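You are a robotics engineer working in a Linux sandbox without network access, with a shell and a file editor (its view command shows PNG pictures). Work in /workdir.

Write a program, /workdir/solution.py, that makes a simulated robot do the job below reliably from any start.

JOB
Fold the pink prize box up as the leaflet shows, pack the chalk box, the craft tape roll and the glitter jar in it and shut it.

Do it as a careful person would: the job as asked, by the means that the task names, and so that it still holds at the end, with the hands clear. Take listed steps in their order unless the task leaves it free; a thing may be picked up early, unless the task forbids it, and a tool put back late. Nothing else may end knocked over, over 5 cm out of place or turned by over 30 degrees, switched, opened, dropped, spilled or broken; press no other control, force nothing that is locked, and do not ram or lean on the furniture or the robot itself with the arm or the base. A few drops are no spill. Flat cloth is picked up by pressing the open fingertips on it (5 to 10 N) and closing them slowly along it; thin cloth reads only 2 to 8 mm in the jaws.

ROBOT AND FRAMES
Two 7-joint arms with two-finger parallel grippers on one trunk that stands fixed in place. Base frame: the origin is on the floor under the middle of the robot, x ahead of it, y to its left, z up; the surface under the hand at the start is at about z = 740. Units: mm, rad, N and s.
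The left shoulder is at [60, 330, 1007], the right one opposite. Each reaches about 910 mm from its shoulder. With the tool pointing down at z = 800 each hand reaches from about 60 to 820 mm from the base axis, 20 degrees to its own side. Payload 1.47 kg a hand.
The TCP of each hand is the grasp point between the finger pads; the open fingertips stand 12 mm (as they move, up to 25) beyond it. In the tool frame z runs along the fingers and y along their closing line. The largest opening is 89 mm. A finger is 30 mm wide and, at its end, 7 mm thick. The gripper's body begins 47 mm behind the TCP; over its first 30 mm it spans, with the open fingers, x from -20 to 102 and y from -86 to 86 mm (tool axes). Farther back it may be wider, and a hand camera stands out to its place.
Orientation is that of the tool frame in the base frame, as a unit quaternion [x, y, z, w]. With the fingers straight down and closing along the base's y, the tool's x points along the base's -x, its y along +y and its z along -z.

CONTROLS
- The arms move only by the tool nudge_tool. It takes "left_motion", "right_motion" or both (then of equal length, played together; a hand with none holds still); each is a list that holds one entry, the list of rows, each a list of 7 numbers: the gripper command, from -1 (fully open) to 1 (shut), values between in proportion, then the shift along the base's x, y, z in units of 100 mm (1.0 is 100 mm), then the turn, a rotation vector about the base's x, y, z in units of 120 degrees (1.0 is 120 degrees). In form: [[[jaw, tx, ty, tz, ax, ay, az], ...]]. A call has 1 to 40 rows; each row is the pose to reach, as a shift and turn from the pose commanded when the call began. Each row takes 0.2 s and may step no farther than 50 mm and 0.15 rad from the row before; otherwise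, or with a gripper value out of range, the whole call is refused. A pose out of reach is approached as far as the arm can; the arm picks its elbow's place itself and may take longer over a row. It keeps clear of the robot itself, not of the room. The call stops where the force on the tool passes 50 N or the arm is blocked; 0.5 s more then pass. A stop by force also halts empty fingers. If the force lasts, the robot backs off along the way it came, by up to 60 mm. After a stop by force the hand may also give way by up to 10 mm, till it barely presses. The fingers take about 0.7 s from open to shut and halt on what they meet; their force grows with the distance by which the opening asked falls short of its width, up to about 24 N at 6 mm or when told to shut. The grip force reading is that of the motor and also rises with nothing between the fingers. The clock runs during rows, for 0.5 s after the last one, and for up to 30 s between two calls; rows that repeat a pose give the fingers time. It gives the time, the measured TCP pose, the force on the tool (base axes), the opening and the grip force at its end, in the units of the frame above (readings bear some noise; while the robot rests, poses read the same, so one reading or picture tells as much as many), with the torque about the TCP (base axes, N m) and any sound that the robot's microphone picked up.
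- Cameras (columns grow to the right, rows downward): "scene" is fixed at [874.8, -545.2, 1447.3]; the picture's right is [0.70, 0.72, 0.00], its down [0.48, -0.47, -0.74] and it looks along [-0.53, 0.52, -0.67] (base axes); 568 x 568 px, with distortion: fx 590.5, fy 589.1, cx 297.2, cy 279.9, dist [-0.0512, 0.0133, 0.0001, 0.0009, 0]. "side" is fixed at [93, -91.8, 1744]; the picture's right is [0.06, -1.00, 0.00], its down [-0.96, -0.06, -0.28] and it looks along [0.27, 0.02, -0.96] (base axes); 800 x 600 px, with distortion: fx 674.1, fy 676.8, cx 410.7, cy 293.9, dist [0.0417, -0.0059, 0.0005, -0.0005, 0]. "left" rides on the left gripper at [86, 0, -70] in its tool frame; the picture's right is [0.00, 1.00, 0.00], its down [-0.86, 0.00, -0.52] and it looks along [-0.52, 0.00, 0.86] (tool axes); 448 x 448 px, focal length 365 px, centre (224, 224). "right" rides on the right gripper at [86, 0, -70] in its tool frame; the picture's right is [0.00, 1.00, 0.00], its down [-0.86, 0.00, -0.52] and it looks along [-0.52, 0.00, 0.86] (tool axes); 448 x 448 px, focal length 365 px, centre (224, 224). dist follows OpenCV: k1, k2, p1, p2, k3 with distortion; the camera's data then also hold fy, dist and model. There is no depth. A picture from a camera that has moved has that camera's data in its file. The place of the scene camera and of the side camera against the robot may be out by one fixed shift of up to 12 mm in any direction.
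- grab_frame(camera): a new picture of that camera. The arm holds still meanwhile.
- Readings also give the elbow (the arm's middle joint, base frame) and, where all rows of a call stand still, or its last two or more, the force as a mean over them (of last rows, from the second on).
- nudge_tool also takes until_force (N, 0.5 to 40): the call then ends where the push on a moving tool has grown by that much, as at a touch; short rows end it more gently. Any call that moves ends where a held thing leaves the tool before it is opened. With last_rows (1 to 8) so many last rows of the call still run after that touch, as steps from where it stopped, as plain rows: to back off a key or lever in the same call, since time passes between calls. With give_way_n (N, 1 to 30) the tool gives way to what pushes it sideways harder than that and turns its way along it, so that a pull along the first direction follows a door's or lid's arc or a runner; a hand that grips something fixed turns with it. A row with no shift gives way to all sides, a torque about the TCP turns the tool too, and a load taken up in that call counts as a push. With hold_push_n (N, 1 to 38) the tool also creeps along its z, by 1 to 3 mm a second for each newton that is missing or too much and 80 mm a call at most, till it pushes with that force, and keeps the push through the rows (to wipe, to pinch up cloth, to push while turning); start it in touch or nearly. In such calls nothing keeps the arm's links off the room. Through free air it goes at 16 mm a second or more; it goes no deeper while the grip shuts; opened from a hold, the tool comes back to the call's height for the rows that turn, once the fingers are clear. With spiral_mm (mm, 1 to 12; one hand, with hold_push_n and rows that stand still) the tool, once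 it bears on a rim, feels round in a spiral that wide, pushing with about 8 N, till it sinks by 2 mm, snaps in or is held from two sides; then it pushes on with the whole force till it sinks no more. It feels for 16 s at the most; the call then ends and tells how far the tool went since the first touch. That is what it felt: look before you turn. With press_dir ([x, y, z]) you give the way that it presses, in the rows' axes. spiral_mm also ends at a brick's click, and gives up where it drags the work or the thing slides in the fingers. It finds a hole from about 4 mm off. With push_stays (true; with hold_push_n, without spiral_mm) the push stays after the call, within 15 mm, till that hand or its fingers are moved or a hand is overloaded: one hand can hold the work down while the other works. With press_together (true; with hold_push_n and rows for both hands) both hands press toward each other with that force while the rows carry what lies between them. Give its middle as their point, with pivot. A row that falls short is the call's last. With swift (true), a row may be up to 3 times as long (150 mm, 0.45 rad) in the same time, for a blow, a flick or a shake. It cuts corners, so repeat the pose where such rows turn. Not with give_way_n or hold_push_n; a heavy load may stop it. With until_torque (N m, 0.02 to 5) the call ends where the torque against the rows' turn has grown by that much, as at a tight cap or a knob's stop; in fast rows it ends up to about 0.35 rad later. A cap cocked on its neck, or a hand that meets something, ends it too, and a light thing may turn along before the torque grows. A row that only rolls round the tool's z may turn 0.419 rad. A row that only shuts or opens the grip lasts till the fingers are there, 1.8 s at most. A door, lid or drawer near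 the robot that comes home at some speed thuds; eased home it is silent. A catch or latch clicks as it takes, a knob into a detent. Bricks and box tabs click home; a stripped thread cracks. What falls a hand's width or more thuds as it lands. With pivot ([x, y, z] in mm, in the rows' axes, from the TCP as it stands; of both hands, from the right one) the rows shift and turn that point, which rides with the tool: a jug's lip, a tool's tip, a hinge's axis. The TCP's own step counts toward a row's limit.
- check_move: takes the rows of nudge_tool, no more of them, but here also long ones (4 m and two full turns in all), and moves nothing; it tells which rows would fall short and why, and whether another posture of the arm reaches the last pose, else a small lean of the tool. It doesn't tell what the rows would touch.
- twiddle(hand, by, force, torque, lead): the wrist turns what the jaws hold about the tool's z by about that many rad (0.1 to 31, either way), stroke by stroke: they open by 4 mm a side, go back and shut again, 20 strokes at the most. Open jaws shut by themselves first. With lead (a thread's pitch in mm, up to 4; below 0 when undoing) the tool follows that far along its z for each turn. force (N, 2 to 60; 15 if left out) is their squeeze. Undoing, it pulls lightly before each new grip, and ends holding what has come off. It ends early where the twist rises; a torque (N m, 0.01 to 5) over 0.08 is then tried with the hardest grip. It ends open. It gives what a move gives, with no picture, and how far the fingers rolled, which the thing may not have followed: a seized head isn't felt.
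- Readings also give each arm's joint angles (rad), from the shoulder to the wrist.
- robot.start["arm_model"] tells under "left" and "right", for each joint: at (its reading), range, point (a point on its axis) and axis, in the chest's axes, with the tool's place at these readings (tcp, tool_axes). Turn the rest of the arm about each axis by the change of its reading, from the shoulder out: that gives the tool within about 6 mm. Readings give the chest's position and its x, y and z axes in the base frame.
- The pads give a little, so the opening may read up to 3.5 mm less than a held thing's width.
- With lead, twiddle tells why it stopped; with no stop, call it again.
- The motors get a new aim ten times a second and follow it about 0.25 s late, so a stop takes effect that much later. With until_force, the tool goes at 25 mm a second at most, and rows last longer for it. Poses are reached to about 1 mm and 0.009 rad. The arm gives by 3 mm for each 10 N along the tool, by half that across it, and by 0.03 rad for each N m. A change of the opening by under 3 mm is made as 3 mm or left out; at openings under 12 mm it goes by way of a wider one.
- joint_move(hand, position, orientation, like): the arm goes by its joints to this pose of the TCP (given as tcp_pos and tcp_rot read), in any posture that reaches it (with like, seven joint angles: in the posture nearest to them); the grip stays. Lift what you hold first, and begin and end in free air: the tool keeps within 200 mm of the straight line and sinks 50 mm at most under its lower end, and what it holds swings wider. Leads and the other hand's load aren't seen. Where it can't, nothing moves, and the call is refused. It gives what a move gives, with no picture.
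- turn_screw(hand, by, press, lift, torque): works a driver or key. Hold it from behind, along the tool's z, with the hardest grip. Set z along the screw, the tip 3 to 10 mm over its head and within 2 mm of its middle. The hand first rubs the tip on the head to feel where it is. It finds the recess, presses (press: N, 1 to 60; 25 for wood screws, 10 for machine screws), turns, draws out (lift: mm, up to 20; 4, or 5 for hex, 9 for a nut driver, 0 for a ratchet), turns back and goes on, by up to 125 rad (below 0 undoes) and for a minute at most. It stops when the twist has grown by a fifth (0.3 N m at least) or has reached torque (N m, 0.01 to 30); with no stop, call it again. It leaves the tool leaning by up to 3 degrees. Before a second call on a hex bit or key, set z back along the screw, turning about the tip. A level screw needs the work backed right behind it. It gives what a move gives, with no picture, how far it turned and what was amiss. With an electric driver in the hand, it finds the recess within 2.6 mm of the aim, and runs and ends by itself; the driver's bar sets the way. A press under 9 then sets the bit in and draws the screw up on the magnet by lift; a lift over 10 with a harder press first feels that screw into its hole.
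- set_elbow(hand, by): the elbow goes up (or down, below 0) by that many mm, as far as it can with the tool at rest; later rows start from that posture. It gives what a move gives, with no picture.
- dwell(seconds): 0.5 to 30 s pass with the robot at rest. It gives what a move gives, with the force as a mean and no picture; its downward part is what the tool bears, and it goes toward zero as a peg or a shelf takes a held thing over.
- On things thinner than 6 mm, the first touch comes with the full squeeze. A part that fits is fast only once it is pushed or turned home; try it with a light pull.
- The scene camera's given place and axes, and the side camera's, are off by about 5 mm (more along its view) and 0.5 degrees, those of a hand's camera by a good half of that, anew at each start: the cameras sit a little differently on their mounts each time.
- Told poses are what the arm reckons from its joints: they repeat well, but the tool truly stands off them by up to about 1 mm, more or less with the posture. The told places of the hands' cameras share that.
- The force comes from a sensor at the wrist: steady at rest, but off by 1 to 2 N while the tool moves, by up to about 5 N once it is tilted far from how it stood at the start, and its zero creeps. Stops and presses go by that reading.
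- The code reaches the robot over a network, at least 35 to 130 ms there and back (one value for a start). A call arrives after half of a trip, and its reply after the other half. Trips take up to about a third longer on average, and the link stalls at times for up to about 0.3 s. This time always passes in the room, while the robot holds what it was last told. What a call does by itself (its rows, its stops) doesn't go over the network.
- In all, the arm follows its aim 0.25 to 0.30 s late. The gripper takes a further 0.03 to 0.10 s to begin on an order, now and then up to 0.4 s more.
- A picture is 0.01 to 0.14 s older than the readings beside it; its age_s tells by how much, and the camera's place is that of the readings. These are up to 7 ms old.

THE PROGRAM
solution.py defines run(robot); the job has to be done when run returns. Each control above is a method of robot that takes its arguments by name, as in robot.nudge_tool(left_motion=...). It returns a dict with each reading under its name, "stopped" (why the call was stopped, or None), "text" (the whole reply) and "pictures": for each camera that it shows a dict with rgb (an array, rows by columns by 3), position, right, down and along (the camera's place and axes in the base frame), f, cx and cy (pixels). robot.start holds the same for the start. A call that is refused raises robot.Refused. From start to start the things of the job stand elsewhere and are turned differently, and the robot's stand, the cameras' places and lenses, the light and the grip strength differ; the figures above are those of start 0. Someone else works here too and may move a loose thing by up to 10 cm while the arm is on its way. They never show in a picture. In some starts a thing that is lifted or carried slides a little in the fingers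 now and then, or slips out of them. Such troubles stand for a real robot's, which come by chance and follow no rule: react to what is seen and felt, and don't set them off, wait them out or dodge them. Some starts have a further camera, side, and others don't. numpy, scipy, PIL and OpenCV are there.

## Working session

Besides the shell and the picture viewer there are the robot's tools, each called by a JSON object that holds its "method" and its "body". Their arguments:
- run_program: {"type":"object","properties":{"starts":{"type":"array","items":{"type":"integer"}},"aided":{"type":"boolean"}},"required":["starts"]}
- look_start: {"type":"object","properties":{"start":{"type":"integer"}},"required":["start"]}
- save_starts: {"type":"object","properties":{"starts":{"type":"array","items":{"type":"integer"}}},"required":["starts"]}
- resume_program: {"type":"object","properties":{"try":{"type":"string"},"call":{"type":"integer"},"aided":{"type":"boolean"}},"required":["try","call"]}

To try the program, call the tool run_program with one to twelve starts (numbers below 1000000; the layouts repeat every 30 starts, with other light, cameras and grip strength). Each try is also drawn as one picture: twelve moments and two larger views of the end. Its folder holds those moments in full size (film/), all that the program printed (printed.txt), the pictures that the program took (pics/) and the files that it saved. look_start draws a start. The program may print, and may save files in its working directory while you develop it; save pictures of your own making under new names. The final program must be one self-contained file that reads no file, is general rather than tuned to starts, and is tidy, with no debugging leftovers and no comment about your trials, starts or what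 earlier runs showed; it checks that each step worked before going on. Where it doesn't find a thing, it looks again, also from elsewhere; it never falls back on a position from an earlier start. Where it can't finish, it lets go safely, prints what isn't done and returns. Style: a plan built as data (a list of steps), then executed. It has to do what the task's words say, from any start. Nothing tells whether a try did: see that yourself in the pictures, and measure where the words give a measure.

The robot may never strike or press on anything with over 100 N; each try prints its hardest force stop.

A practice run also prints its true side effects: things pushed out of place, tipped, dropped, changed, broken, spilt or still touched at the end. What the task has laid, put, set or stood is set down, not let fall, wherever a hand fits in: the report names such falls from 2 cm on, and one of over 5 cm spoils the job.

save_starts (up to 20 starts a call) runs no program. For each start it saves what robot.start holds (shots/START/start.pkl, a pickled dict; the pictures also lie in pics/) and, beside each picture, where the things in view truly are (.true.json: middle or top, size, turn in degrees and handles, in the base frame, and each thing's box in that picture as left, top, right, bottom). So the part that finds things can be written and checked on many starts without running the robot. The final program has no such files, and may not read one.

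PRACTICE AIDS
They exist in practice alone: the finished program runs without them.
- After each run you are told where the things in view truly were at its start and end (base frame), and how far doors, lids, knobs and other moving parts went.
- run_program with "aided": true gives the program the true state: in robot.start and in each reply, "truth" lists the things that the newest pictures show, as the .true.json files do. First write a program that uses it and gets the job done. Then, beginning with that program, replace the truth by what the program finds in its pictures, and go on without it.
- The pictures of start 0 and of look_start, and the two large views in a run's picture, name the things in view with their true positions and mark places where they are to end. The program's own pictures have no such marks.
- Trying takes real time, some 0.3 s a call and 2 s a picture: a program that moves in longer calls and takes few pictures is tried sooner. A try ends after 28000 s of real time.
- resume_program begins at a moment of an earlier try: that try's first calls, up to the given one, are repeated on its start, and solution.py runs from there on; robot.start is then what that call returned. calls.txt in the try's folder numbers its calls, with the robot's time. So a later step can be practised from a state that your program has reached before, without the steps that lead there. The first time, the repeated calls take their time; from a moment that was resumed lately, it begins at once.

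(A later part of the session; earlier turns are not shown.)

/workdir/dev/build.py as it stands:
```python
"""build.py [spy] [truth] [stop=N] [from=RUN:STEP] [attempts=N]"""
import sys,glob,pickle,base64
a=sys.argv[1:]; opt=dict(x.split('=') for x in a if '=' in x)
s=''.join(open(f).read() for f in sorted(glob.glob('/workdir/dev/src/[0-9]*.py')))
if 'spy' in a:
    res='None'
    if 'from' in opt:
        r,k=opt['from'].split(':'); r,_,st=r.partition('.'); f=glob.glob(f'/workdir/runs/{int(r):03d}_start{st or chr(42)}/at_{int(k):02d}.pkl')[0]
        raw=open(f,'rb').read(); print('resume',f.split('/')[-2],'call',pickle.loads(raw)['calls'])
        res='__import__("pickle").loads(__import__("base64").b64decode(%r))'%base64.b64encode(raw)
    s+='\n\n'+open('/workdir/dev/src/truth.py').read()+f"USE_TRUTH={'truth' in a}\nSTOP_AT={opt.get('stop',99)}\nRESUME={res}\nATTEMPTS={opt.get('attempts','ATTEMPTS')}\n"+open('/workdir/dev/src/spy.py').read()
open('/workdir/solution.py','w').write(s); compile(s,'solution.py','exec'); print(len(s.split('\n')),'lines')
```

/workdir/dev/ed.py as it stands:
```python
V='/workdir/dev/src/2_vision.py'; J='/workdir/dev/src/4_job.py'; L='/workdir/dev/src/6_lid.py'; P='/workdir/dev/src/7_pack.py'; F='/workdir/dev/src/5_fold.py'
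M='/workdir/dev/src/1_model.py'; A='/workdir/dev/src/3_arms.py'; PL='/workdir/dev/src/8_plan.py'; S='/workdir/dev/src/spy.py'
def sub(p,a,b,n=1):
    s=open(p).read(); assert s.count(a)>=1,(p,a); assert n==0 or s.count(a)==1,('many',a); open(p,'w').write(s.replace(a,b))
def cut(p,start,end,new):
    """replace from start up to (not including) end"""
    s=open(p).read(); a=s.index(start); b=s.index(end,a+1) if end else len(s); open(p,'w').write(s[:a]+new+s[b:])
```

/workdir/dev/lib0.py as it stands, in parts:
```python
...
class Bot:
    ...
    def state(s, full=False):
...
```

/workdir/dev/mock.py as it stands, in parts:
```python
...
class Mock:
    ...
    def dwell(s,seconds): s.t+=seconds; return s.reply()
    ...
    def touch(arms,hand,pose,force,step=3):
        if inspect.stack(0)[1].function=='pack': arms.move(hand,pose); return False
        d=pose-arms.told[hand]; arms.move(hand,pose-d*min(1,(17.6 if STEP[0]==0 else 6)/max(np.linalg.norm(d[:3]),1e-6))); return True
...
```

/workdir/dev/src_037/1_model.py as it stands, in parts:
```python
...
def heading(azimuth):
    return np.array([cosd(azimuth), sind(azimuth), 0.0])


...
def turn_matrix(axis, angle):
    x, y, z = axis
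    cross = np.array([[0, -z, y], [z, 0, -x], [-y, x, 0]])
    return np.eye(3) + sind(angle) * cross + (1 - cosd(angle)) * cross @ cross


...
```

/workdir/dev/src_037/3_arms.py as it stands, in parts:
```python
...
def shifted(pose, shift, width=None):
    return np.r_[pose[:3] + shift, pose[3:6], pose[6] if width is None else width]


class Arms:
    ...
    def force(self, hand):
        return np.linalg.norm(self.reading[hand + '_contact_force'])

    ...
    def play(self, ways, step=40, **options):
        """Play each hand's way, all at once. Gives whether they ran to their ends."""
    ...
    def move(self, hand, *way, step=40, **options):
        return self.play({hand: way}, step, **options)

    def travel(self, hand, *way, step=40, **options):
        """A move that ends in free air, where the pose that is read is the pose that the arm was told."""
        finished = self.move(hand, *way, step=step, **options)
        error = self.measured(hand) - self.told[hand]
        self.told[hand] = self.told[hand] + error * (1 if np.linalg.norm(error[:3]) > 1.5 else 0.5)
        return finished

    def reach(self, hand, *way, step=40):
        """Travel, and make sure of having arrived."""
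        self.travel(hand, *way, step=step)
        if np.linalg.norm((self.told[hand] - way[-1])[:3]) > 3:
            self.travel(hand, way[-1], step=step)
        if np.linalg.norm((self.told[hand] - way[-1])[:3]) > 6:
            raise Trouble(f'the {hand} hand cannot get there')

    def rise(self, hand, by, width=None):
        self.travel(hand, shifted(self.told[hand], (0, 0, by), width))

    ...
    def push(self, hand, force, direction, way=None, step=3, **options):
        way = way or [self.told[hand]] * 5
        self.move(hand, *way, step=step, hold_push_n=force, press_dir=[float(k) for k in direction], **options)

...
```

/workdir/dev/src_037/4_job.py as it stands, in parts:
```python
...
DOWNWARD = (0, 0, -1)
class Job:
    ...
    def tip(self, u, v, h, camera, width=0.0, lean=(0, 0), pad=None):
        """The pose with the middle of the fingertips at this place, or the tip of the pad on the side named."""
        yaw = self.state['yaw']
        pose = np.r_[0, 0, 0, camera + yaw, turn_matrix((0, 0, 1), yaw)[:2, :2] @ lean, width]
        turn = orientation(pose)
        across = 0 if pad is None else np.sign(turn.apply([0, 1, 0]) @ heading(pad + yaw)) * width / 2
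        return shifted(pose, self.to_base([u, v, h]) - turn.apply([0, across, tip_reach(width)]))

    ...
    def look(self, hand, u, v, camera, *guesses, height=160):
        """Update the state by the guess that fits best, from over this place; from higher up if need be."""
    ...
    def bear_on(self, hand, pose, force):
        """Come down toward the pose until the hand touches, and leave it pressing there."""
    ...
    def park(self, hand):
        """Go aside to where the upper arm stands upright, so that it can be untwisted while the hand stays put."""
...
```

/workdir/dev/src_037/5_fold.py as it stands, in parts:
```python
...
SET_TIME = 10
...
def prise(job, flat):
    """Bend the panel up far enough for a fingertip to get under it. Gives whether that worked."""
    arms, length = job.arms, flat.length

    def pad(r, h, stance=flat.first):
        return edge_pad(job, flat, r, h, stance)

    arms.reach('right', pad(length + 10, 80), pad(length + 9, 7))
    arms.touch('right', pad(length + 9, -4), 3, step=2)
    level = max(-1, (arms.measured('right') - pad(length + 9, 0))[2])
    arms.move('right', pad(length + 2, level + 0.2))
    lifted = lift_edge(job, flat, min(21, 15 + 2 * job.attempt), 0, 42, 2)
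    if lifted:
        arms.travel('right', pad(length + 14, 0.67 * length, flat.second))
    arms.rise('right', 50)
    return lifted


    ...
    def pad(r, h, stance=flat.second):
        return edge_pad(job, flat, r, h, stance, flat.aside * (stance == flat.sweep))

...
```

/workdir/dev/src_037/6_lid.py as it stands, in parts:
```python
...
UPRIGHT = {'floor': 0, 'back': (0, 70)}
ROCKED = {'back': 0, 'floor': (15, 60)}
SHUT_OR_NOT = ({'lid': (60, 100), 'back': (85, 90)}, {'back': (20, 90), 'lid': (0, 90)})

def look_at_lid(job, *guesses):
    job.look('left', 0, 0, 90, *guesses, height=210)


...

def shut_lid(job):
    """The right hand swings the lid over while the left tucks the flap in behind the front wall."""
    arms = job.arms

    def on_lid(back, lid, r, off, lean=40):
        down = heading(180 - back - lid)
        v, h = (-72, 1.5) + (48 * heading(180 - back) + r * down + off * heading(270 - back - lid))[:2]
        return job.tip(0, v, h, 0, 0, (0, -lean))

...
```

```bash
cd /workdir; ls runs | tail -12; awk '/^== 18/{p=1} p' runs/037_start9/log.txt | cut -c1-200 | head -60
```

```text
033_start1
034_start1
035_start1
036_start10
036_start18
036_start9
037_start10
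037_start11
037_start15
037_start18
037_start5
037_start9
== 18 shut the lid try 0 call 362 t=700
#363 _spy_look:1523 look:665 l(0.2,-0.8,210.4) F(-1,0,0) w89 | ~=453,-90,0.0
   look#364 err(1.2,0.3,-0.4) a0.94 B=42/41 T=93/87 I=87/92
#365 shut_lid:1216 l(-0.8,76.5,61.7) F(-0,-0,0) w40 | 
#366 bear_on:677 touch:584 l(0.4,75.3,48.2) F(-0,0,1) w40 | ~=453,-90,-0.5
#367 bear_on:682 push:588 l(1.4,75.3,47.5) F(-3,1,14) w40 g3 | 
#368 shut_lid:1220 r(-0.3,-221.4,68.0) F(-0,0,-0) w0 g22 | 
#369 shut_lid:1221 r(-0.0,-76.5,164.2) F(-0,-0,0) w0 g22 | lid=5 F=90 ~=454,-90,-0.5
#370 shut_lid:1222 r(0.1,-37.3,78.1) F(-0,-0,3) w0 g22 | B=91 bF=90 bN=90 lid=51 ~=453,-90,-0.5
#371 shut_lid:1224 rise:577 l(-1.1,76.4,53.7) F(-1,-0,-0) w39 | F=89
#372 shut_lid:1225 l(0.6,129.6,130.3) F(-0,-0,0) w48 | lid=50 cr=407,-91,761,t0 gl=502,-92,763,t0
#373 shut_lid:1226 r(0.1,-33.9,72.8) F(-1,-1,2) w0 g22 | lid=59
#374 shut_lid:1227 l(-0.1,50.4,126.0) F(-0,-0,0) w48 | 
#375 shut_lid:1228 l(0.7,34.8,109.4) F(-0,3,2) w49 | B=90 lid=61 flap=99
#376 shut_lid:1230 l(0.9,41.4,70.5) F(-3,5,10) w42 g5 r(0.2,-29.4,64.0) F(-6,-5,14) w0 g22 | lid=73 flap=96 T=88 ~=453,-90,0.0
#377 shut_lid:1234 l(-0.6,55.7,79.5) F(-1,-0,0) w40 | B=91 lid=72 flap=95 stopped in row 4 (left hand): the held thing left 
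#378 shut_lid:1234 l(-0.7,100.7,134.6) F(-0,-0,-0) w40 | 
#379 shut_lid:1235 r(0.2,-28.9,63.9) F(-8,-5,19) w0 g22 | ~=453,-90,-0.5 cr=408,-91,761,t0
#380 shut_lid:1239 push:588 r(0.3,-28.9,64.1) F(-5,-5,13) w0 g22 | ch=455,-91,761,t0
#381 shut_lid:1240 dwell:599 | ~=454,-90,-0.5 gl=503,-91,763,t0
#382 shut_lid:1241 rise:577 r(0.7,-27.8,139.7) F(-0,0,0) w0 g22 | B=71 bF=88 bN=88 lid=53 flap=58 ~=454,-89,-0.5 cr=408,-90,761,t0
#383 shut_lid:1242 park:719 r(54.3,-353.7,219.3) F(-0,0,-0) w50 | lid=42 ~=454,-88,0.0
#384 shut_lid:1243 dwell:599 | 
#385 _spy_look:1523 look:665 l(0.5,70.2,170.1) F(-1,-0,0) w89 | 
   look#386 err(1.5,-0.2,-0.1) a0.82 B=40/71 lid=56/42 flap=80/58 T=93/88 I=87/92
   -> miss 77.7
#387 park:719 l(36.8,265.0,218.5) F(-0,-0,-0) w50 | B=50 ~=454,-89,-0.5
#388 park:722 straighte:613 l(36.5,264.7,218.4) F(-0,0,0) w50 | 
#389 park:722 straighte:613 l(36.5,264.8,218.3) F(-1,-0,0) w50 | 
== 18 shut the lid try 1 call 389 t=772
#390 _spy_look:1523 look:665 l(0.2,0.2,210.3) F(0,-0,0) w89 | ~=454,-88,0.0
   look#391 err(1.1,-0.0,-0.2) a0.83 B=40/50 lid=32/42 flap=80/58 T=93/88 I=87/92
#392 shut_lid:1216 l(0.3,76.6,62.3) F(-0,-1,-0) w40 | ~=454,-88,-0.5
#393 bear_on:677 touch:584 l(0.4,76.5,47.8) F(-1,0,0) w40 | 
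#394 bear_on:682 push:588 l(2.3,75.7,47.4) F(-1,2,12) w40 | F=91 cr=408,-91,761,t0
#395 shut_lid:1220 r(-0.1,-170.8,95.5) F(-0,0,-1) w0 g23 | ~=454,-88,0.0
#396 shut_lid:1221 r(0.6,-27.6,130.5) F(-0,0,0) w0 g23 | B=74 lid=52 ~=454,-89,-0.5
#397 shut_lid:1222 r(0.0,-38.0,78.3) F(-1,-0,0) w0 g23 | B=83 bF=89 bN=89 lid=63
#398 shut_lid:1224 rise:577 l(-1.0,76.4,51.6) F(-1,-0,-1) w40 | F=89
#399 shut_lid:1225 l(0.5,129.6,130.5) F(-0,0,0) w49 | SF=90 lid=62 wN=90
#400 shut_lid:1226 r(0.2,-33.8,72.5) F(-0,0,2) w0 g23 | B=85 lid=68
#401 shut_lid:1227 l(-0.4,50.4,125.9) F(-0,0,0) w49 | 
#402 shut_lid:1228 l(1.0,35.2,108.9) F(1,3,1) w49 | B=84 lid=69 flap=86
#403 shut_lid:1230 l(1.8,42.1,72.4) F(-3,7,12) w41 g10 r(0.7,-29.8,64.9) F(-7,-5,16) w0 g22 | B=86 lid=77 flap=84
#404 shut_lid:1234 l(-0.4,58.3,83.0) F(-0,-0,0) w40 | B=88 lid=84 wF=90 flap=55 ~=454,-89,0.0 stopped in row 5 (left hand): the held thing left 
#405 shut_lid:1234 l(0.6,101.1,135.5) F(-0,-0,-0) w40 | ~=454,-90,0.0
#406 shut_lid:1235 r(0.8,-26.4,55.7) F(-4,0,10) w0 g23 | B=89 bF=90 bN=90 lid=87 flap=37
#407 shut_lid:1239 push:588 r(0.7,-25.9,55.5) F(-4,0,11) w0 g23 | flap=34 ~=454,-89,0.0
#408 shut_lid:1240 dwell:599 | B=90 flap=31 ~=454,-90,0.0
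#409 shut_lid:1241 rise:577 r(0.5,-26.8,130.0) F(-0,0,-0) w0 g22 | B=70 bF=88 bN=88 lid=58 flap=46 ~=454,-89,0.0
#410 shut_lid:1242 park:719 r(53.8,-354.9,218.9) F(-0,0,-0) w50 | lid=52
#411 shut_lid:1243 dwell:599 | 
#412 _spy_look:1523 look:665 l(-0.2,69.9,169.2) F(-0,-0,0) w89 | 
   look#413 err(1.7,0.1,-0.3) a0.79 B=50/70 lid=56/52 flap=80/46 T=93/88 I=87/92
   -> miss 67.7
== 18 shut the lid try 2 call 413 t=836
#414 _spy_look:1523 look:665 l(-0.5,-0.4,210.1) F(-0,-0,0) w89 | 
   look#415 err(0.9,-0.1,-0.3) a0.85 B=49/70 lid=47/52 flap=79/46 T=93/88 I=87/92
#416 shut_lid:1216 l(0.2,76.8,62.0) F(-0,0,0) w40 | 
#417 bear_on:677 touch:584 l(0.4,75.6,48.3) F(-1,-0,0) w40 | ch=456,-91,761,t0 gl=503,-92,763,t0
```

```bash
cd /workdir && for s in 18 10 9 11 15 5; do echo "### $s"; awk '/^== 1 /{p=1} /^== 2 /{p=0} p' runs/037_start$s/log.txt | grep -v "look#\|bear_on\|hold" | cut -c1-170 | head -14; done
```

```text
### 18
== 1 fold the near side up try 0 call 25 t=37
#30 _spy_look:1523 look:665 r(-22.1,-125.9,159.5) F(-0,-0,0) w89 | 
#32 fold_flat:859 prise:832 r(-107.3,9.7,9.2) F(0,-0,-0) w70 | ~=392,-80,-0.5 ch=486,241,758,t0
#33 prise:833 touch:584 r(-107.3,10.5,3.1) F(0,0,0) w70 | 
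#34 fold_flat:859 prise:835 r(-101.5,10.7,3.3) F(-0,-0,-0) w70 | 
#35 lift_edge:815 push:588 r(-96.5,10.6,2.8) F(-14,1,5) w73 g9 | ~=393,-80,-0.5
#36 lift_edge:819 push:588 r(-91.8,9.4,18.3) F(-13,-0,0) w73 g7 | SN=19 ~=395,-80,0.0
#37 lift_edge:819 push:588 r(-82.2,9.5,34.1) F(-13,-2,6) w73 g8 | SN=41
#38 fold_flat:859 prise:838 r(-107.0,11.3,38.5) F(0,0,-0) w70 | SN=16
#39 prise:839 rise:577 r(-107.3,11.7,88.3) F(-0,-0,-0) w70 | 
#40 _spy_look:1523 look:665 r(-20.9,-126.2,159.8) F(-0,0,-0) w89 | 
#42 fold_flat:863 r(-109.1,10.8,7.2) F(0,-0,0) w70 | 
#43 fold_flat:864 r(-99.5,9.3,7.6) F(-0,-0,0) w70 | 
#44 lift_edge:815 push:588 r(-95.7,9.6,7.0) F(-8,0,2) w72 g6 | SN=15
### 10
== 1 fold the near side up try 0 call 25 t=36
#30 _spy_look:1523 look:665 r(-21.3,-125.1,160.8) F(0,-0,0) w89 | 
#32 fold_flat:859 prise:832 r(-107.6,10.5,9.1) F(0,0,0) w70 | ~=468,-257,-3.5
#33 prise:833 touch:584 r(-107.2,9.3,2.3) F(0,-0,0) w70 | 
#34 fold_flat:859 prise:835 r(-100.9,10.4,2.2) F(0,0,0) w70 | ~=469,-257,-3.5
#35 lift_edge:815 push:588 r(-87.6,11.3,4.4) F(-5,0,8) w72 g5 | 
#36 lift_edge:819 push:588 r(-38.1,10.7,19.1) F(-0,-0,0) w70 | ~=469,-258,-4.0
#37 prise:839 rise:577 r(-38.5,11.0,68.9) F(-0,-0,0) w70 | 
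   -> miss inf
== 1 fold the near side up try 1 call 37 t=58
#38 _spy_look:1523 look:665 r(-21.2,-126.1,159.8) F(0,0,0) w89 | 
#40 fold_flat:859 prise:832 r(-107.8,10.8,9.5) F(0,-0,0) w70 | 
#41 prise:833 touch:584 r(-108.0,10.7,2.2) F(0,0,0) w70 | 
#42 fold_flat:859 prise:835 r(-99.6,8.7,2.4) F(0,0,0) w70 | 
### 9
== 1 fold the near side up try 0 call 28 t=42
#33 _spy_look:1523 look:665 r(-20.3,-125.5,159.7) F(0,0,0) w89 | 
#35 fold_flat:859 prise:832 r(-107.3,10.3,9.8) F(-0,0,0) w70 | gl=328,73,760,t0
#36 prise:833 touch:584 r(-107.5,9.9,2.4) F(0,0,0) w70 | ~=440,-172,-0.5
#37 fold_flat:859 prise:835 r(-100.9,9.5,2.7) F(0,0,0) w70 | 
#38 lift_edge:815 push:588 r(-98.0,9.9,1.9) F(-15,2,5) w73 g10 | 
#39 lift_edge:819 push:588 r(-92.9,8.3,16.1) F(-14,1,0) w72 g8 | SN=17 ~=443,-173,0.0
#40 lift_edge:819 push:588 r(-82.5,8.4,33.3) F(-12,-3,6) w72 g8 | SN=41
#41 fold_flat:859 prise:838 r(-106.4,12.4,37.5) F(-0,0,0) w70 | SN=16
#42 prise:839 rise:577 r(-106.7,12.2,88.1) F(0,-0,-0) w70 | 
#43 _spy_look:1523 look:665 r(-21.3,-126.2,159.3) F(0,0,-0) w88 | ~=443,-172,0.0
#45 fold_flat:863 r(-109.1,10.1,7.5) F(-0,0,-0) w70 | ~=443,-173,0.0
#46 fold_flat:864 r(-99.6,10.3,7.7) F(-0,0,-0) w70 | 
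#47 lift_edge:815 push:588 r(-96.6,9.8,6.8) F(-8,2,2) w71 g5 | SN=15
### 11
== 1 fold the near side up try 0 call 26 t=36
#31 _spy_look:1523 look:665 r(-21.8,-124.7,160.3) F(-0,-0,0) w89 | 
#33 fold_flat:859 prise:832 r(-107.6,9.5,9.1) F(0,-0,-0) w70 | 
#34 prise:833 touch:584 r(-107.3,9.5,2.2) F(0,-0,0) w70 | 
#35 fold_flat:859 prise:835 r(-101.5,10.5,2.7) F(0,-0,0) w70 | 
#36 lift_edge:815 push:588 r(-89.2,11.1,4.7) F(-1,1,5) w71 | 
#37 lift_edge:819 push:588 r(-38.7,10.1,18.7) F(0,-0,-0) w70 | 
#38 prise:839 rise:577 r(-39.1,10.9,69.1) F(0,-0,0) w70 | 
   -> miss inf
== 1 fold the near side up try 1 call 38 t=59
#39 _spy_look:1523 look:665 r(-21.1,-125.3,160.5) F(0,-0,0) w89 | 
#41 fold_flat:859 prise:832 r(-107.9,9.6,9.8) F(0,0,0) w70 | ~=395,-232,-1.0
#42 prise:833 touch:584 r(-108.0,9.9,2.4) F(0,-0,0) w70 | 
#43 fold_flat:859 prise:835 r(-100.1,10.0,2.7) F(0,-0,0) w70 | 
### 15
== 1 fold the near side up try 0 call 27 t=38
#32 _spy_look:1523 look:665 r(-20.9,-124.9,159.8) F(-0,0,0) w89 | 
#34 fold_flat:859 prise:832 r(-107.6,10.7,9.3) F(-0,-0,-0) w70 | ~=404,-142,0.5
#35 prise:833 touch:584 r(-106.6,10.1,2.2) F(0,-0,1) w70 | 
#36 fold_flat:859 prise:835 r(-101.2,10.0,2.6) F(0,0,0) w70 | 
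#37 lift_edge:815 push:588 r(-87.0,9.8,4.3) F(-2,0,6) w70 | gl=265,39,760,t0
#38 lift_edge:819 push:588 r(-35.9,9.2,19.1) F(-0,-0,0) w70 | 
#39 prise:839 rise:577 r(-36.0,9.5,69.9) F(0,0,0) w70 | 
   -> miss inf
#40 park:719 r(82.3,-354.5,218.5) F(0,0,0) w50 | 
== 1 fold the near side up try 1 call 40 t=63
#41 _spy_look:1523 look:665 r(-22.0,-125.0,159.7) F(0,0,-0) w88 | ~=404,-141,0.0
#43 fold_flat:859 prise:832 r(-108.1,9.7,9.8) F(-0,-0,0) w70 | ~=405,-142,0.5 cr=514,60,758,t0
#44 prise:833 touch:584 r(-107.4,10.0,2.2) F(0,-0,0) w70 | 
### 5
== 1 fold the near side up try 0 call 26 t=39
#31 _spy_look:1523 look:665 r(-21.7,-125.3,158.1) F(-0,0,0) w88 | 
#33 fold_flat:859 prise:832 r(-108.0,10.6,10.5) F(-0,0,0) w70 | 
#34 prise:833 touch:584 r(-108.1,9.7,1.2) F(-0,-0,0) w70 | cr=622,99,758,t0
#35 fold_flat:859 prise:835 r(-100.8,10.9,1.8) F(-1,0,-0) w70 | 
#36 lift_edge:815 push:588 r(-86.4,11.3,3.7) F(-4,0,5) w71 | 
#37 lift_edge:819 push:588 r(-34.6,10.0,18.9) F(-0,0,-0) w70 | ~=491,-159,0.0
#38 prise:839 rise:577 r(-35.5,11.0,68.6) F(-0,0,-0) w70 | 
   -> miss inf
== 1 fold the near side up try 1 call 38 t=62
#39 _spy_look:1523 look:665 r(-22.1,-124.9,160.1) F(-0,0,-0) w89 | 
#41 fold_flat:859 prise:832 r(-107.7,10.4,9.5) F(-1,0,-0) w70 | 
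#42 prise:833 touch:584 r(-107.5,9.7,1.4) F(-0,0,-0) w70 | 
#43 fold_flat:859 prise:835 r(-100.9,9.7,1.4) F(-0,0,-1) w70 | 
```

```bash
cd /workdir && for s in 18 10 11 15 5; do echo "### $s"; awk '/^== 18/{p=1} p' runs/037_start$s/log.txt | grep "look#\|:1226\|:1228\|:1230\|:1235\|:1239\|:1241" | cut -c1-175; grep -h "roll_inne.*touch" runs/037_start$s/log.txt | cut -c1-120; done
```

```text
### 18
   look#360 err(0.4,0.6,0.3) a0.95 B=42/41 T=93/88 I=87/91
#369 shut_lid:1226 r(0.6,-33.9,73.6) F(1,-2,4) w0 g22 | lid=59 ~=429,-82,0.5 ch=430,-82,761,t0 cr=383,-83,761,t0 gl=479,-81,763,t0
#371 shut_lid:1228 l(0.6,35.6,108.9) F(1,2,1) w49 | B=90 lid=61 flap=99
#372 shut_lid:1230 l(-1.0,42.0,63.8) F(-0,2,-0) w41 r(0.3,-29.1,61.7) F(-1,-3,8) w0 g22 | lid=78 flap=97
#374 shut_lid:1235 r(0.3,-27.6,52.4) F(-0,-2,6) w0 g22 | lid=92 flap=88
#375 shut_lid:1239 push:588 r(0.4,-27.5,52.5) F(-2,-3,12) w0 g22 | 
#377 shut_lid:1241 rise:577 r(0.2,-26.9,128.6) F(1,-1,1) w0 g22 | B=89 lid=94 flap=86 ~=430,-81,1.0
   look#381 err(3.0,0.4,0.4) a0.85 B=91/89 lid=87/94 flap=80/86 T=93/88 I=87/91
#179 roll_inne:1050 touch:584 l(0.5,67.5,51.7) F(0,-0,1) w0 g23 | 
### 10
   look#369 err(0.2,-1.9,-0.2) a0.95 B=42/41 T=93/88 I=87/92
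#378 shut_lid:1226 r(0.9,-33.8,74.6) F(1,-1,4) w0 g21 | lid=55
#380 shut_lid:1228 l(0.7,34.9,110.0) F(-1,2,3) w49 | B=89 lid=60 flap=103
#381 shut_lid:1230 l(-0.2,41.8,64.5) F(-1,4,1) w40 r(0.6,-28.6,61.3) F(-3,-3,8) w0 g21 | B=90 lid=77 gl=519,-97,763,t0
#383 shut_lid:1235 r(0.6,-26.9,52.3) F(-1,-1,5) w0 g20 | lid=91 flap=89 ~=469,-91,-3.0
#384 shut_lid:1239 push:588 r(0.7,-26.6,51.2) F(-3,-1,12) w0 g20 | SF=90 lid=93 flap=88 ~=469,-90,-3.0
#386 shut_lid:1241 rise:577 r(0.8,-26.8,127.4) F(0,-0,1) w0 g21 | B=89 flap=87
   look#390 err(0.2,-2.1,-0.1) a0.83 B=91/89 lid=88/93 flap=80/87 T=93/88 I=87/92
#189 roll_inne:1050 touch:584 l(0.5,67.9,51.1) F(-0,1,1) w0 g22 el1151 | T=81 I=98 heard: click, click
### 11
   look#372 err(1.4,-1.7,-0.5) a0.95 B=43/41 T=93/88 I=87/91
#382 shut_lid:1226 r(0.6,-34.6,73.8) F(0,-2,2) w0 g21 | lid=55 ~=438,-91,-2.0
#384 shut_lid:1228 l(0.0,35.0,109.0) F(0,2,2) w49 | B=88 bF=89 bN=89 lid=61 flap=101
#385 shut_lid:1230 l(-0.3,41.9,65.0) F(-0,3,0) w40 r(0.8,-29.3,61.4) F(-2,-2,6) w0 g21 | lid=79 flap=98 ~=438,-91,-2.0 gl=488,-96,763,t0
#388 shut_lid:1235 r(0.6,-28.7,54.0) F(-1,-1,2) w0 g21 | B=87 lid=91 wF=90 wN=90 flap=88
#389 shut_lid:1239 push:588 r(0.7,-28.4,51.3) F(-5,-2,12) w0 g21 | B=88 bF=90 bN=90 SF=90 lid=95 flap=85
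#391 shut_lid:1241 rise:577 r(0.2,-28.5,125.9) F(-0,-0,-1) w0 g21 | bN=89 flap=84
   look#395 err(2.6,-1.6,-0.1) a0.86 B=89/88 lid=89/95 flap=80/84 T=93/88 I=87/91
#189 roll_inne:1050 touch:584 l(0.5,68.5,51.5) F(-0,2,1) w0 g23 | T=81 I=98 heard: click, click
### 15
   look#395 err(0.6,-0.2,-0.2) a0.92 B=41/41 T=93/86 I=87/94
#404 shut_lid:1226 r(0.6,-34.2,73.4) F(1,-0,3) w0 g22 | lid=57
#406 shut_lid:1228 l(0.1,35.1,109.1) F(-2,3,1) w49 | B=89 lid=61 flap=99
#407 shut_lid:1230 l(-0.6,42.3,64.2) F(-2,3,-1) w40 r(0.5,-29.2,60.8) F(-1,-2,7) w0 g22 | lid=79 flap=96
#409 shut_lid:1235 r(0.6,-27.3,52.0) F(-0,0,4) w0 g22 | B=90 lid=92 flap=88
#410 shut_lid:1239 push:588 r(0.5,-26.9,51.4) F(-2,-1,11) w0 g22 | SF=90 lid=93 flap=87
#412 shut_lid:1241 rise:577 r(0.2,-27.2,127.3) F(1,1,-1) w0 g22 | 
   look#416 err(-0.4,-0.2,0.1) a0.77 B=92/90 lid=87/93 flap=80/87 T=93/86 I=87/94
#203 roll_inne:1050 touch:584 l(0.2,67.7,51.6) F(-1,1,1) w0 g20 | T=81 I=98 heard: click, click
### 5
   look#372 err(1.0,-1.8,-0.4) a0.95 B=42/41 T=93/86 I=87/93
#382 shut_lid:1226 r(-0.1,-33.9,74.6) F(-2,-0,3) w0 g21 | lid=54 ~=480,-92,1.0
#384 shut_lid:1228 l(-0.1,34.3,108.6) F(-0,2,1) w49 | B=86 bF=89 bN=89 lid=63 flap=100
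#385 shut_lid:1230 l(-0.6,41.0,64.6) F(-1,2,0) w40 r(-0.3,-29.0,60.8) F(-1,-0,3) w0 g22 | lid=82 flap=92 ~=480,-92,1.5 ch=480,-96,761,t0 cr=434,-96,761,t0 gl=529,-94,763,t0
#387 shut_lid:1235 r(-0.3,-27.2,53.1) F(-1,1,3) w0 g21 | B=87 lid=91 flap=88
#388 shut_lid:1239 push:588 r(-0.2,-26.9,49.9) F(-5,0,13) w0 g21 | B=88 bF=90 SF=90 lid=95 flap=84
#390 shut_lid:1241 rise:577 r(-0.7,-27.8,124.9) F(-1,1,0) w0 g22 | ~=480,-92,1.5
   look#394 err(2.0,-1.6,-0.1) a0.76 B=88/88 lid=92/95 flap=80/84 T=93/86 I=87/93
#189 roll_inne:1050 touch:584 l(0.2,67.6,51.4) F(0,0,1) w0 g23 | T=81 I=98 heard: click, click
```

```bash
cd /workdir/dev && cat > e.py <<'EOF'
from ed import *
sub(F,"arms.move('right', pad(length + 2, level + 0.2))","arms.move('right', pad(length + 2, level - 1))")
cut(L,"def shut_lid(job):",None,'''def lid_pusher(job, back, lid, beyond=0):
    """The shut right hand on the lid's outer face, the nearer to its crease the farther it is closed."""
    r = np.interp(lid, (0, 20, 30, 40, 48, 52), (115, 105, 95, 80, 60, 45)) + beyond
    off, lean = np.interp(lid, (0, 40, 55, 80, 90), (5, 4, 0.5, 0.5, 1.5)), np.interp(lid, (20, 30), (45, 40))
    v, h = (-72, 1.5) + (48 * heading(180 - back) + r * heading(180 - back - lid) + off * heading(270 - back - lid))[:2]
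    return job.tip(0, v, h, 0, 0, (0, -lean))


def swing_lid_over(job):
    """Stand the back wall up and bend the lid until its wings are in, while the left hand holds the tray."""
    arms = job.arms
    first, lid = max(8, job.state['back'] - 16), max(0.0, job.state['lid'])

    def on_rim(h):
        return job.tip(0, 76, h, 90, 40, (0, 25))

    arms.reach('left', on_rim(100), on_rim(62))
    job.bear_on('left', on_rim(40), 14)
    job.posts['left'] = 'rim'
    arms.reach('right', lid_pusher(job, first, 0, 100), lid_pusher(job, first, lid))
    arms.move('right', *[lid_pusher(job, a, lid) for a in np.linspace(first, 90, 8)], step=20)
    arms.move('right', *[lid_pusher(job, 90, a) for a in (10, 20, 30, 40, 48) if a > lid], lid_pusher(job, 90, 52), step=10)
    job.posts['left'] = None
    arms.rise('left', 14)
    arms.reach('left', job.tip(0, 150, 90, 90, 40, (0, 25)), job.tip(0, 130, 130, 0, 50, (0, 45)))
    arms.move('right', lid_pusher(job, 90, 56), lid_pusher(job, 90, 60), step=5)


def tuck_flap(job):
    """The left hand bends the flap in while the right lowers the lid; farther in if it lands on the rim."""
    arms = job.arms

    def on_flap(lid, flap):
        r, lean = np.interp(lid, (73, 81), (29, 14)), np.interp(lid, (63, 73, 81), (45, 35, 23))
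        v, h = (-72, 49.5) + (133 * heading(90 - lid) + r * heading(90 - lid - flap) + 1.5 * heading(180 - lid - flap))[:2]
        return job.tip(0, v, h, 0, 50, (0, lean), 90)

    angles = np.linspace(60, 81, 11)
    arms.reach('left', on_flap(60, 20), on_flap(60, 40), step=15)
    arms.move('left', *[on_flap(60, a) for a in range(55, 100, 10)], step=5)
    for flap in (110, 116, 122):
        ways = {'left': [on_flap(a, flap) for a in angles], 'right': [lid_pusher(job, 90, a) for a in angles]}
        arms.move('left', ways['left'][0], step=5)
        arms.play(ways)
        if arms.force('right') < 14 or flap == 122:
            break
        arms.play({hand: way[::-1] for hand, way in ways.items()})
    away = turn_matrix((0, 0, 1), job.state['yaw'])
    arms.travel('left', *[shifted(arms.told['left'], away @ shift) for shift in ((0, 8, 6), (0, 60, 70))], step=8)


def shut_lid(job):
    arms = job.arms
    look_at_lid(job, UPRIGHT, *(SHUT_OR_NOT if job.attempt else ()))
    if job.state['back'] + job.state['lid'] < 165:
        swing_lid_over(job)
        tuck_flap(job)
        arms.move('right', lid_pusher(job, 90, 85), lid_pusher(job, 90, 90), step=3)
    else:
        arms.reach('right', job.tip(0, -60, 120, 0, 0, (0, -40)), job.tip(0, -27, 72, 0, 0, (0, -40)))
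        arms.touch('right', lid_pusher(job, 90, 90), 5)
    arms.push('right', 12, DOWNWARD)
    arms.dwell(SET_TIME)
    arms.rise('right', 80)
    job.park('right')
    arms.dwell(5)
    job.state.update(back=88, lid=50, flap=55)
    job.look('left', 0, 70, 90, *SHUT_OR_NOT, height=170)
    return 174 - job.state['back'] - job.state['lid']


''')
sub(L,"SHUT_OR_NOT = ({'lid': (60, 100), 'back': (85, 90)}, {'back': (20, 90), 'lid': (0, 90)})","SHUT_OR_NOT = ({'flap': 85, 'lid': (60, 100), 'back': (85, 90)}, {'back': (20, 90), 'lid': (0, 90), 'flap': (25, 85)})")
EOF
python3 e.py && python3 mock.py 18 10 9 2>&1 | tail -12 | cut -c1-250; cd .. && python3 dev/build.py spy from=37.9:18 attempts=2
```

```text
18 (391,-80) t618 18l:23/-23 7 [3.3 2.3 2.6] [0.8 1.1 2.7] | 11 rJ4 -0.05 ; 11 rnear 121 ; 17 lJ1 -0.22 ; 18 lJ1 -0.11 
10 (468,-257) t614  5 [1.3 0.8 2.5] [1.3 1.1 2.7] | 
9 (439,-172) t619  7 [1.5 1.2 2.6] [1.5 1.1 2.5] | 
resume 037_start9 call 362
1580 lines
```

{"method": "resume_program", "body": {"try": "037_start9", "call": 362, "aided": true}}

```text
start 9: the program ran to its end; ended at 779 s after 31 calls; force stops 0; side effects: none; picture: runs/038_start9/film.png
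truly, at the start (base frame, mm): pink prize box middle [439.0, -172.0, 749.0], turned 179.0 degrees; chalk box middle [515.0, 191.0, 758.0], turned -95.0 degrees; pink prize box inside top [439.0, -174.0, 751.0], turned 179.0 degrees; craft tape roll middle [399.0, 220.0, 758.0], turned 90.0 degrees; glitter jar middle [327.0, 74.0, 760.0], turned 84.0 degrees; project board middle [456.0, -138.0, 744.0], turned -90.0 degrees; pink prize box front wall middle [440.0, -76.0, 749.0], turned to -0.0 degrees (shut 90.0, open 0.0); pink prize box wall top middle [440.0, -49.0, 749.0], turned to -0.0 degrees (shut 90.0, open 0.0); pink prize box right side middle [329.0, -171.0, 749.0], turned to 0.0 degrees (shut 90.0, open 0.0); pink prize box left side middle [550.0, -173.0, 749.0], turned to 0.0 degrees (shut 90.0, open 0.0); pink prize box back wall middle [438.0, -268.0, 749.0], turned to -0.0 degrees (shut 90.0, open 0.0); pink prize box inner wall middle [441.0, -22.0, 749.0], turned to 0.0 degrees (shut 90.0, open 0.0); pink prize box right front ear middle [330.0, -73.0, 749.0], turned to -0.0 degrees (shut 90.0, open 0.0); pink prize box left front ear middle [551.0, -75.0, 749.0], turned to -0.0 degrees (shut 90.0, open 0.0); pink prize box right back ear middle [328.0, -266.0, 749.0], turned to 0.0 degrees (shut 90.0, open 0.0); pink prize box left back ear middle [549.0, -268.0, 749.0], turned to 0.0 degrees (shut 90.0, open 0.0)
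truly, at the end (base frame, mm): pink prize box middle [453.0, -90.0, 749.0], turned 180.0 degrees; chalk box middle [455.0, -92.0, 761.0], turned -90.0 degrees; pink prize box inside top [453.0, -92.0, 751.0], turned 180.0 degrees; craft tape roll middle [408.0, -92.0, 761.0], turned 90.0 degrees; glitter jar middle [502.0, -92.0, 763.0], turned 84.0 degrees; pink prize box wall top middle [454.0, -22.0, 798.0], turned to 87.2 degrees (shut 90.0, open 0.0); pink prize box front wall middle [454.0, -18.0, 774.0], turned to 89.4 degrees (shut 90.0, open 0.0); pink prize box left front ear middle [511.0, -22.0, 774.0], turned to 89.6 degrees (shut 90.0, open 0.0); pink prize box inner wall middle [454.0, -25.0, 774.0], turned to 91.9 degrees (shut 90.0, open 0.0); pink prize box lid flap middle [454.0, -29.0, 771.0], turned to 86.5 degrees (shut 90.0, open 0.0); pink prize box right front ear middle [396.0, -21.0, 774.0], turned to 89.6 degrees (shut 90.0, open 0.0); pink prize box lid middle [453.0, -96.0, 794.0], turned to 93.5 degrees (shut 90.0, open 0.0); pink prize box left side middle [540.0, -91.0, 774.0], turned to 89.5 degrees (shut 90.0, open 0.0); pink prize box left lid wing middle [535.0, -94.0, 776.0], turned to 90.8 degrees (shut 90.0, open 0.0); pink prize box left back ear middle [513.0, -159.0, 774.0], turned to 89.5 degrees (shut 90.0, open 0.0); pink prize box back wall middle [453.0, -162.0, 774.0], turned to 89.3 degrees (shut 90.0, open 0.0)
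truly, parts that move: pink prize box front wall turns from 90 (shut) to 0 (open) degrees: -0 at the start, -0 to 90.6 on the way, 89.4 at the end; pink prize box wall top turns from 90 (shut) to 0 (open) degrees: -0 at the start, -0 to 97.5 on the way, 87.2 at the end; pink prize box right side turns from 90 (shut) to 0 (open) degrees: 0 at the start, 0 to 147.7 on the way, 89.8 at the end; pink prize box left side turns from 90 (shut) to 0 (open) degrees: 0 at the start, 0 to 145.5 on the way, 89.5 at the end; pink prize box back wall turns from 90 (shut) to 0 (open) degrees: -0 at the start, -0.1 to 90.5 on the way, 89.3 at the end; pink prize box inner wall turns from 90 (shut) to 0 (open) degrees: 0 at the start, 0 to 108.3 on the way, 91.9 at the end; pink prize box right front ear turns from 90 (shut) to 0 (open) degrees: -0 at the start, -32.6 to 146.6 on the way, 89.6 at the end; pink prize box left front ear turns from 90 (shut) to 0 (open) degrees: -0 at the start, -26.1 to 149.5 on the way, 89.6 at the end
The box is packed and shut.
```

```bash
cd /workdir; cut -c1-190 runs/038_start9/log.txt | tail -26; python3 dev/build.py spy attempts=3
```

```text
#371 swing_lid:1216 rise:577 l(-0.8,76.7,52.2) F(-1,0,0) w38 | F=89 stopped in row 1 (left hand): the held thing left 
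#372 swing_lid:1216 rise:577 l(2.4,76.3,61.2) F(-0,0,0) w38 | lid=49
#373 shut_lid:1248 swing_lid:1217 l(-0.1,130.1,130.1) F(-0,-0,-0) w50 | ~=453,-91,-0.5 cr=407,-91,761,t0 gl=502,-92,763,t0
#374 shut_lid:1248 swing_lid:1218 r(0.1,-33.9,73.8) F(-1,-1,2) w0 g22 | lid=58
#375 shut_lid:1249 tuck_flap:1231 l(0.3,54.6,129.7) F(-1,-0,0) w50 | 
#376 shut_lid:1249 tuck_flap:1232 l(-0.2,39.6,108.3) F(-0,2,1) w50 | B=90 lid=60 flap=91 ~=453,-90,-0.5
#377 shut_lid:1249 tuck_flap:1235 l(-0.1,32.6,105.7) F(-1,2,1) w51 | B=89 flap=104
#378 shut_lid:1249 tuck_flap:1236 l(-0.3,36.7,64.9) F(-1,3,-1) w51 r(0.4,-28.3,60.6) F(-3,-2,7) w0 g22 | B=90 lid=79 flap=96 ~=453,-90,0.0
#379 shut_lid:1249 tuck_flap:1241 l(-0.6,95.4,136.4) F(-0,0,0) w50 | lid=82 ~=453,-91,-0.5
#380 shut_lid:1250 r(0.2,-27.3,52.9) F(-1,-1,3) w0 g22 | lid=91 flap=89
#381 shut_lid:1254 push:588 r(0.4,-26.7,51.3) F(-3,-1,11) w0 g22 | SF=90 lid=93 flap=88
#382 shut_lid:1255 dwell:599 | ch=455,-92,761,t0 cr=408,-91,761,t0
#383 shut_lid:1256 rise:577 r(0.2,-28.2,126.6) F(-0,0,0) w0 g22 | B=89 lid=94 flap=87 ~=453,-90,-0.5 cr=408,-92,761,t0
#384 shut_lid:1257 park:719 r(54.4,-352.8,218.0) F(0,0,-0) w50 | ~=454,-90,-0.5
#385 shut_lid:1258 dwell:599 | 
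#386 _spy_look:1538 look:665 l(0.1,69.6,168.9) F(-1,-0,-0) w86 | 
   look#387 err(-0.0,0.1,-0.0) a0.85 B=91/89 lid=90/94 flap=85/86 T=93/87 I=87/92
   -> miss -7.2
#388 stand_cle:728 rise:577 l(0.6,69.7,168.8) F(-0,-0,-0) w86 | 
#389 stand_cle:728 rise:577 r(54.0,-353.7,217.9) F(0,0,0) w50 | 
#390 stand_cle:730 park:719 l(38.0,265.0,218.9) F(-1,-0,-0) w50 | ~=453,-90,-0.5
#391 park:722 straighte:613 l(38.0,264.4,219.6) F(-1,-0,-0) w50 | 
#392 park:722 straighte:613 l(37.9,264.5,219.5) F(-0,0,0) w50 | 
#393 stand_cle:730 park:719 r(53.8,-355.4,219.0) F(0,0,-0) w50 | 
!! The box is packed and shut.
END  393 calls 2 pics
1580 lines
```

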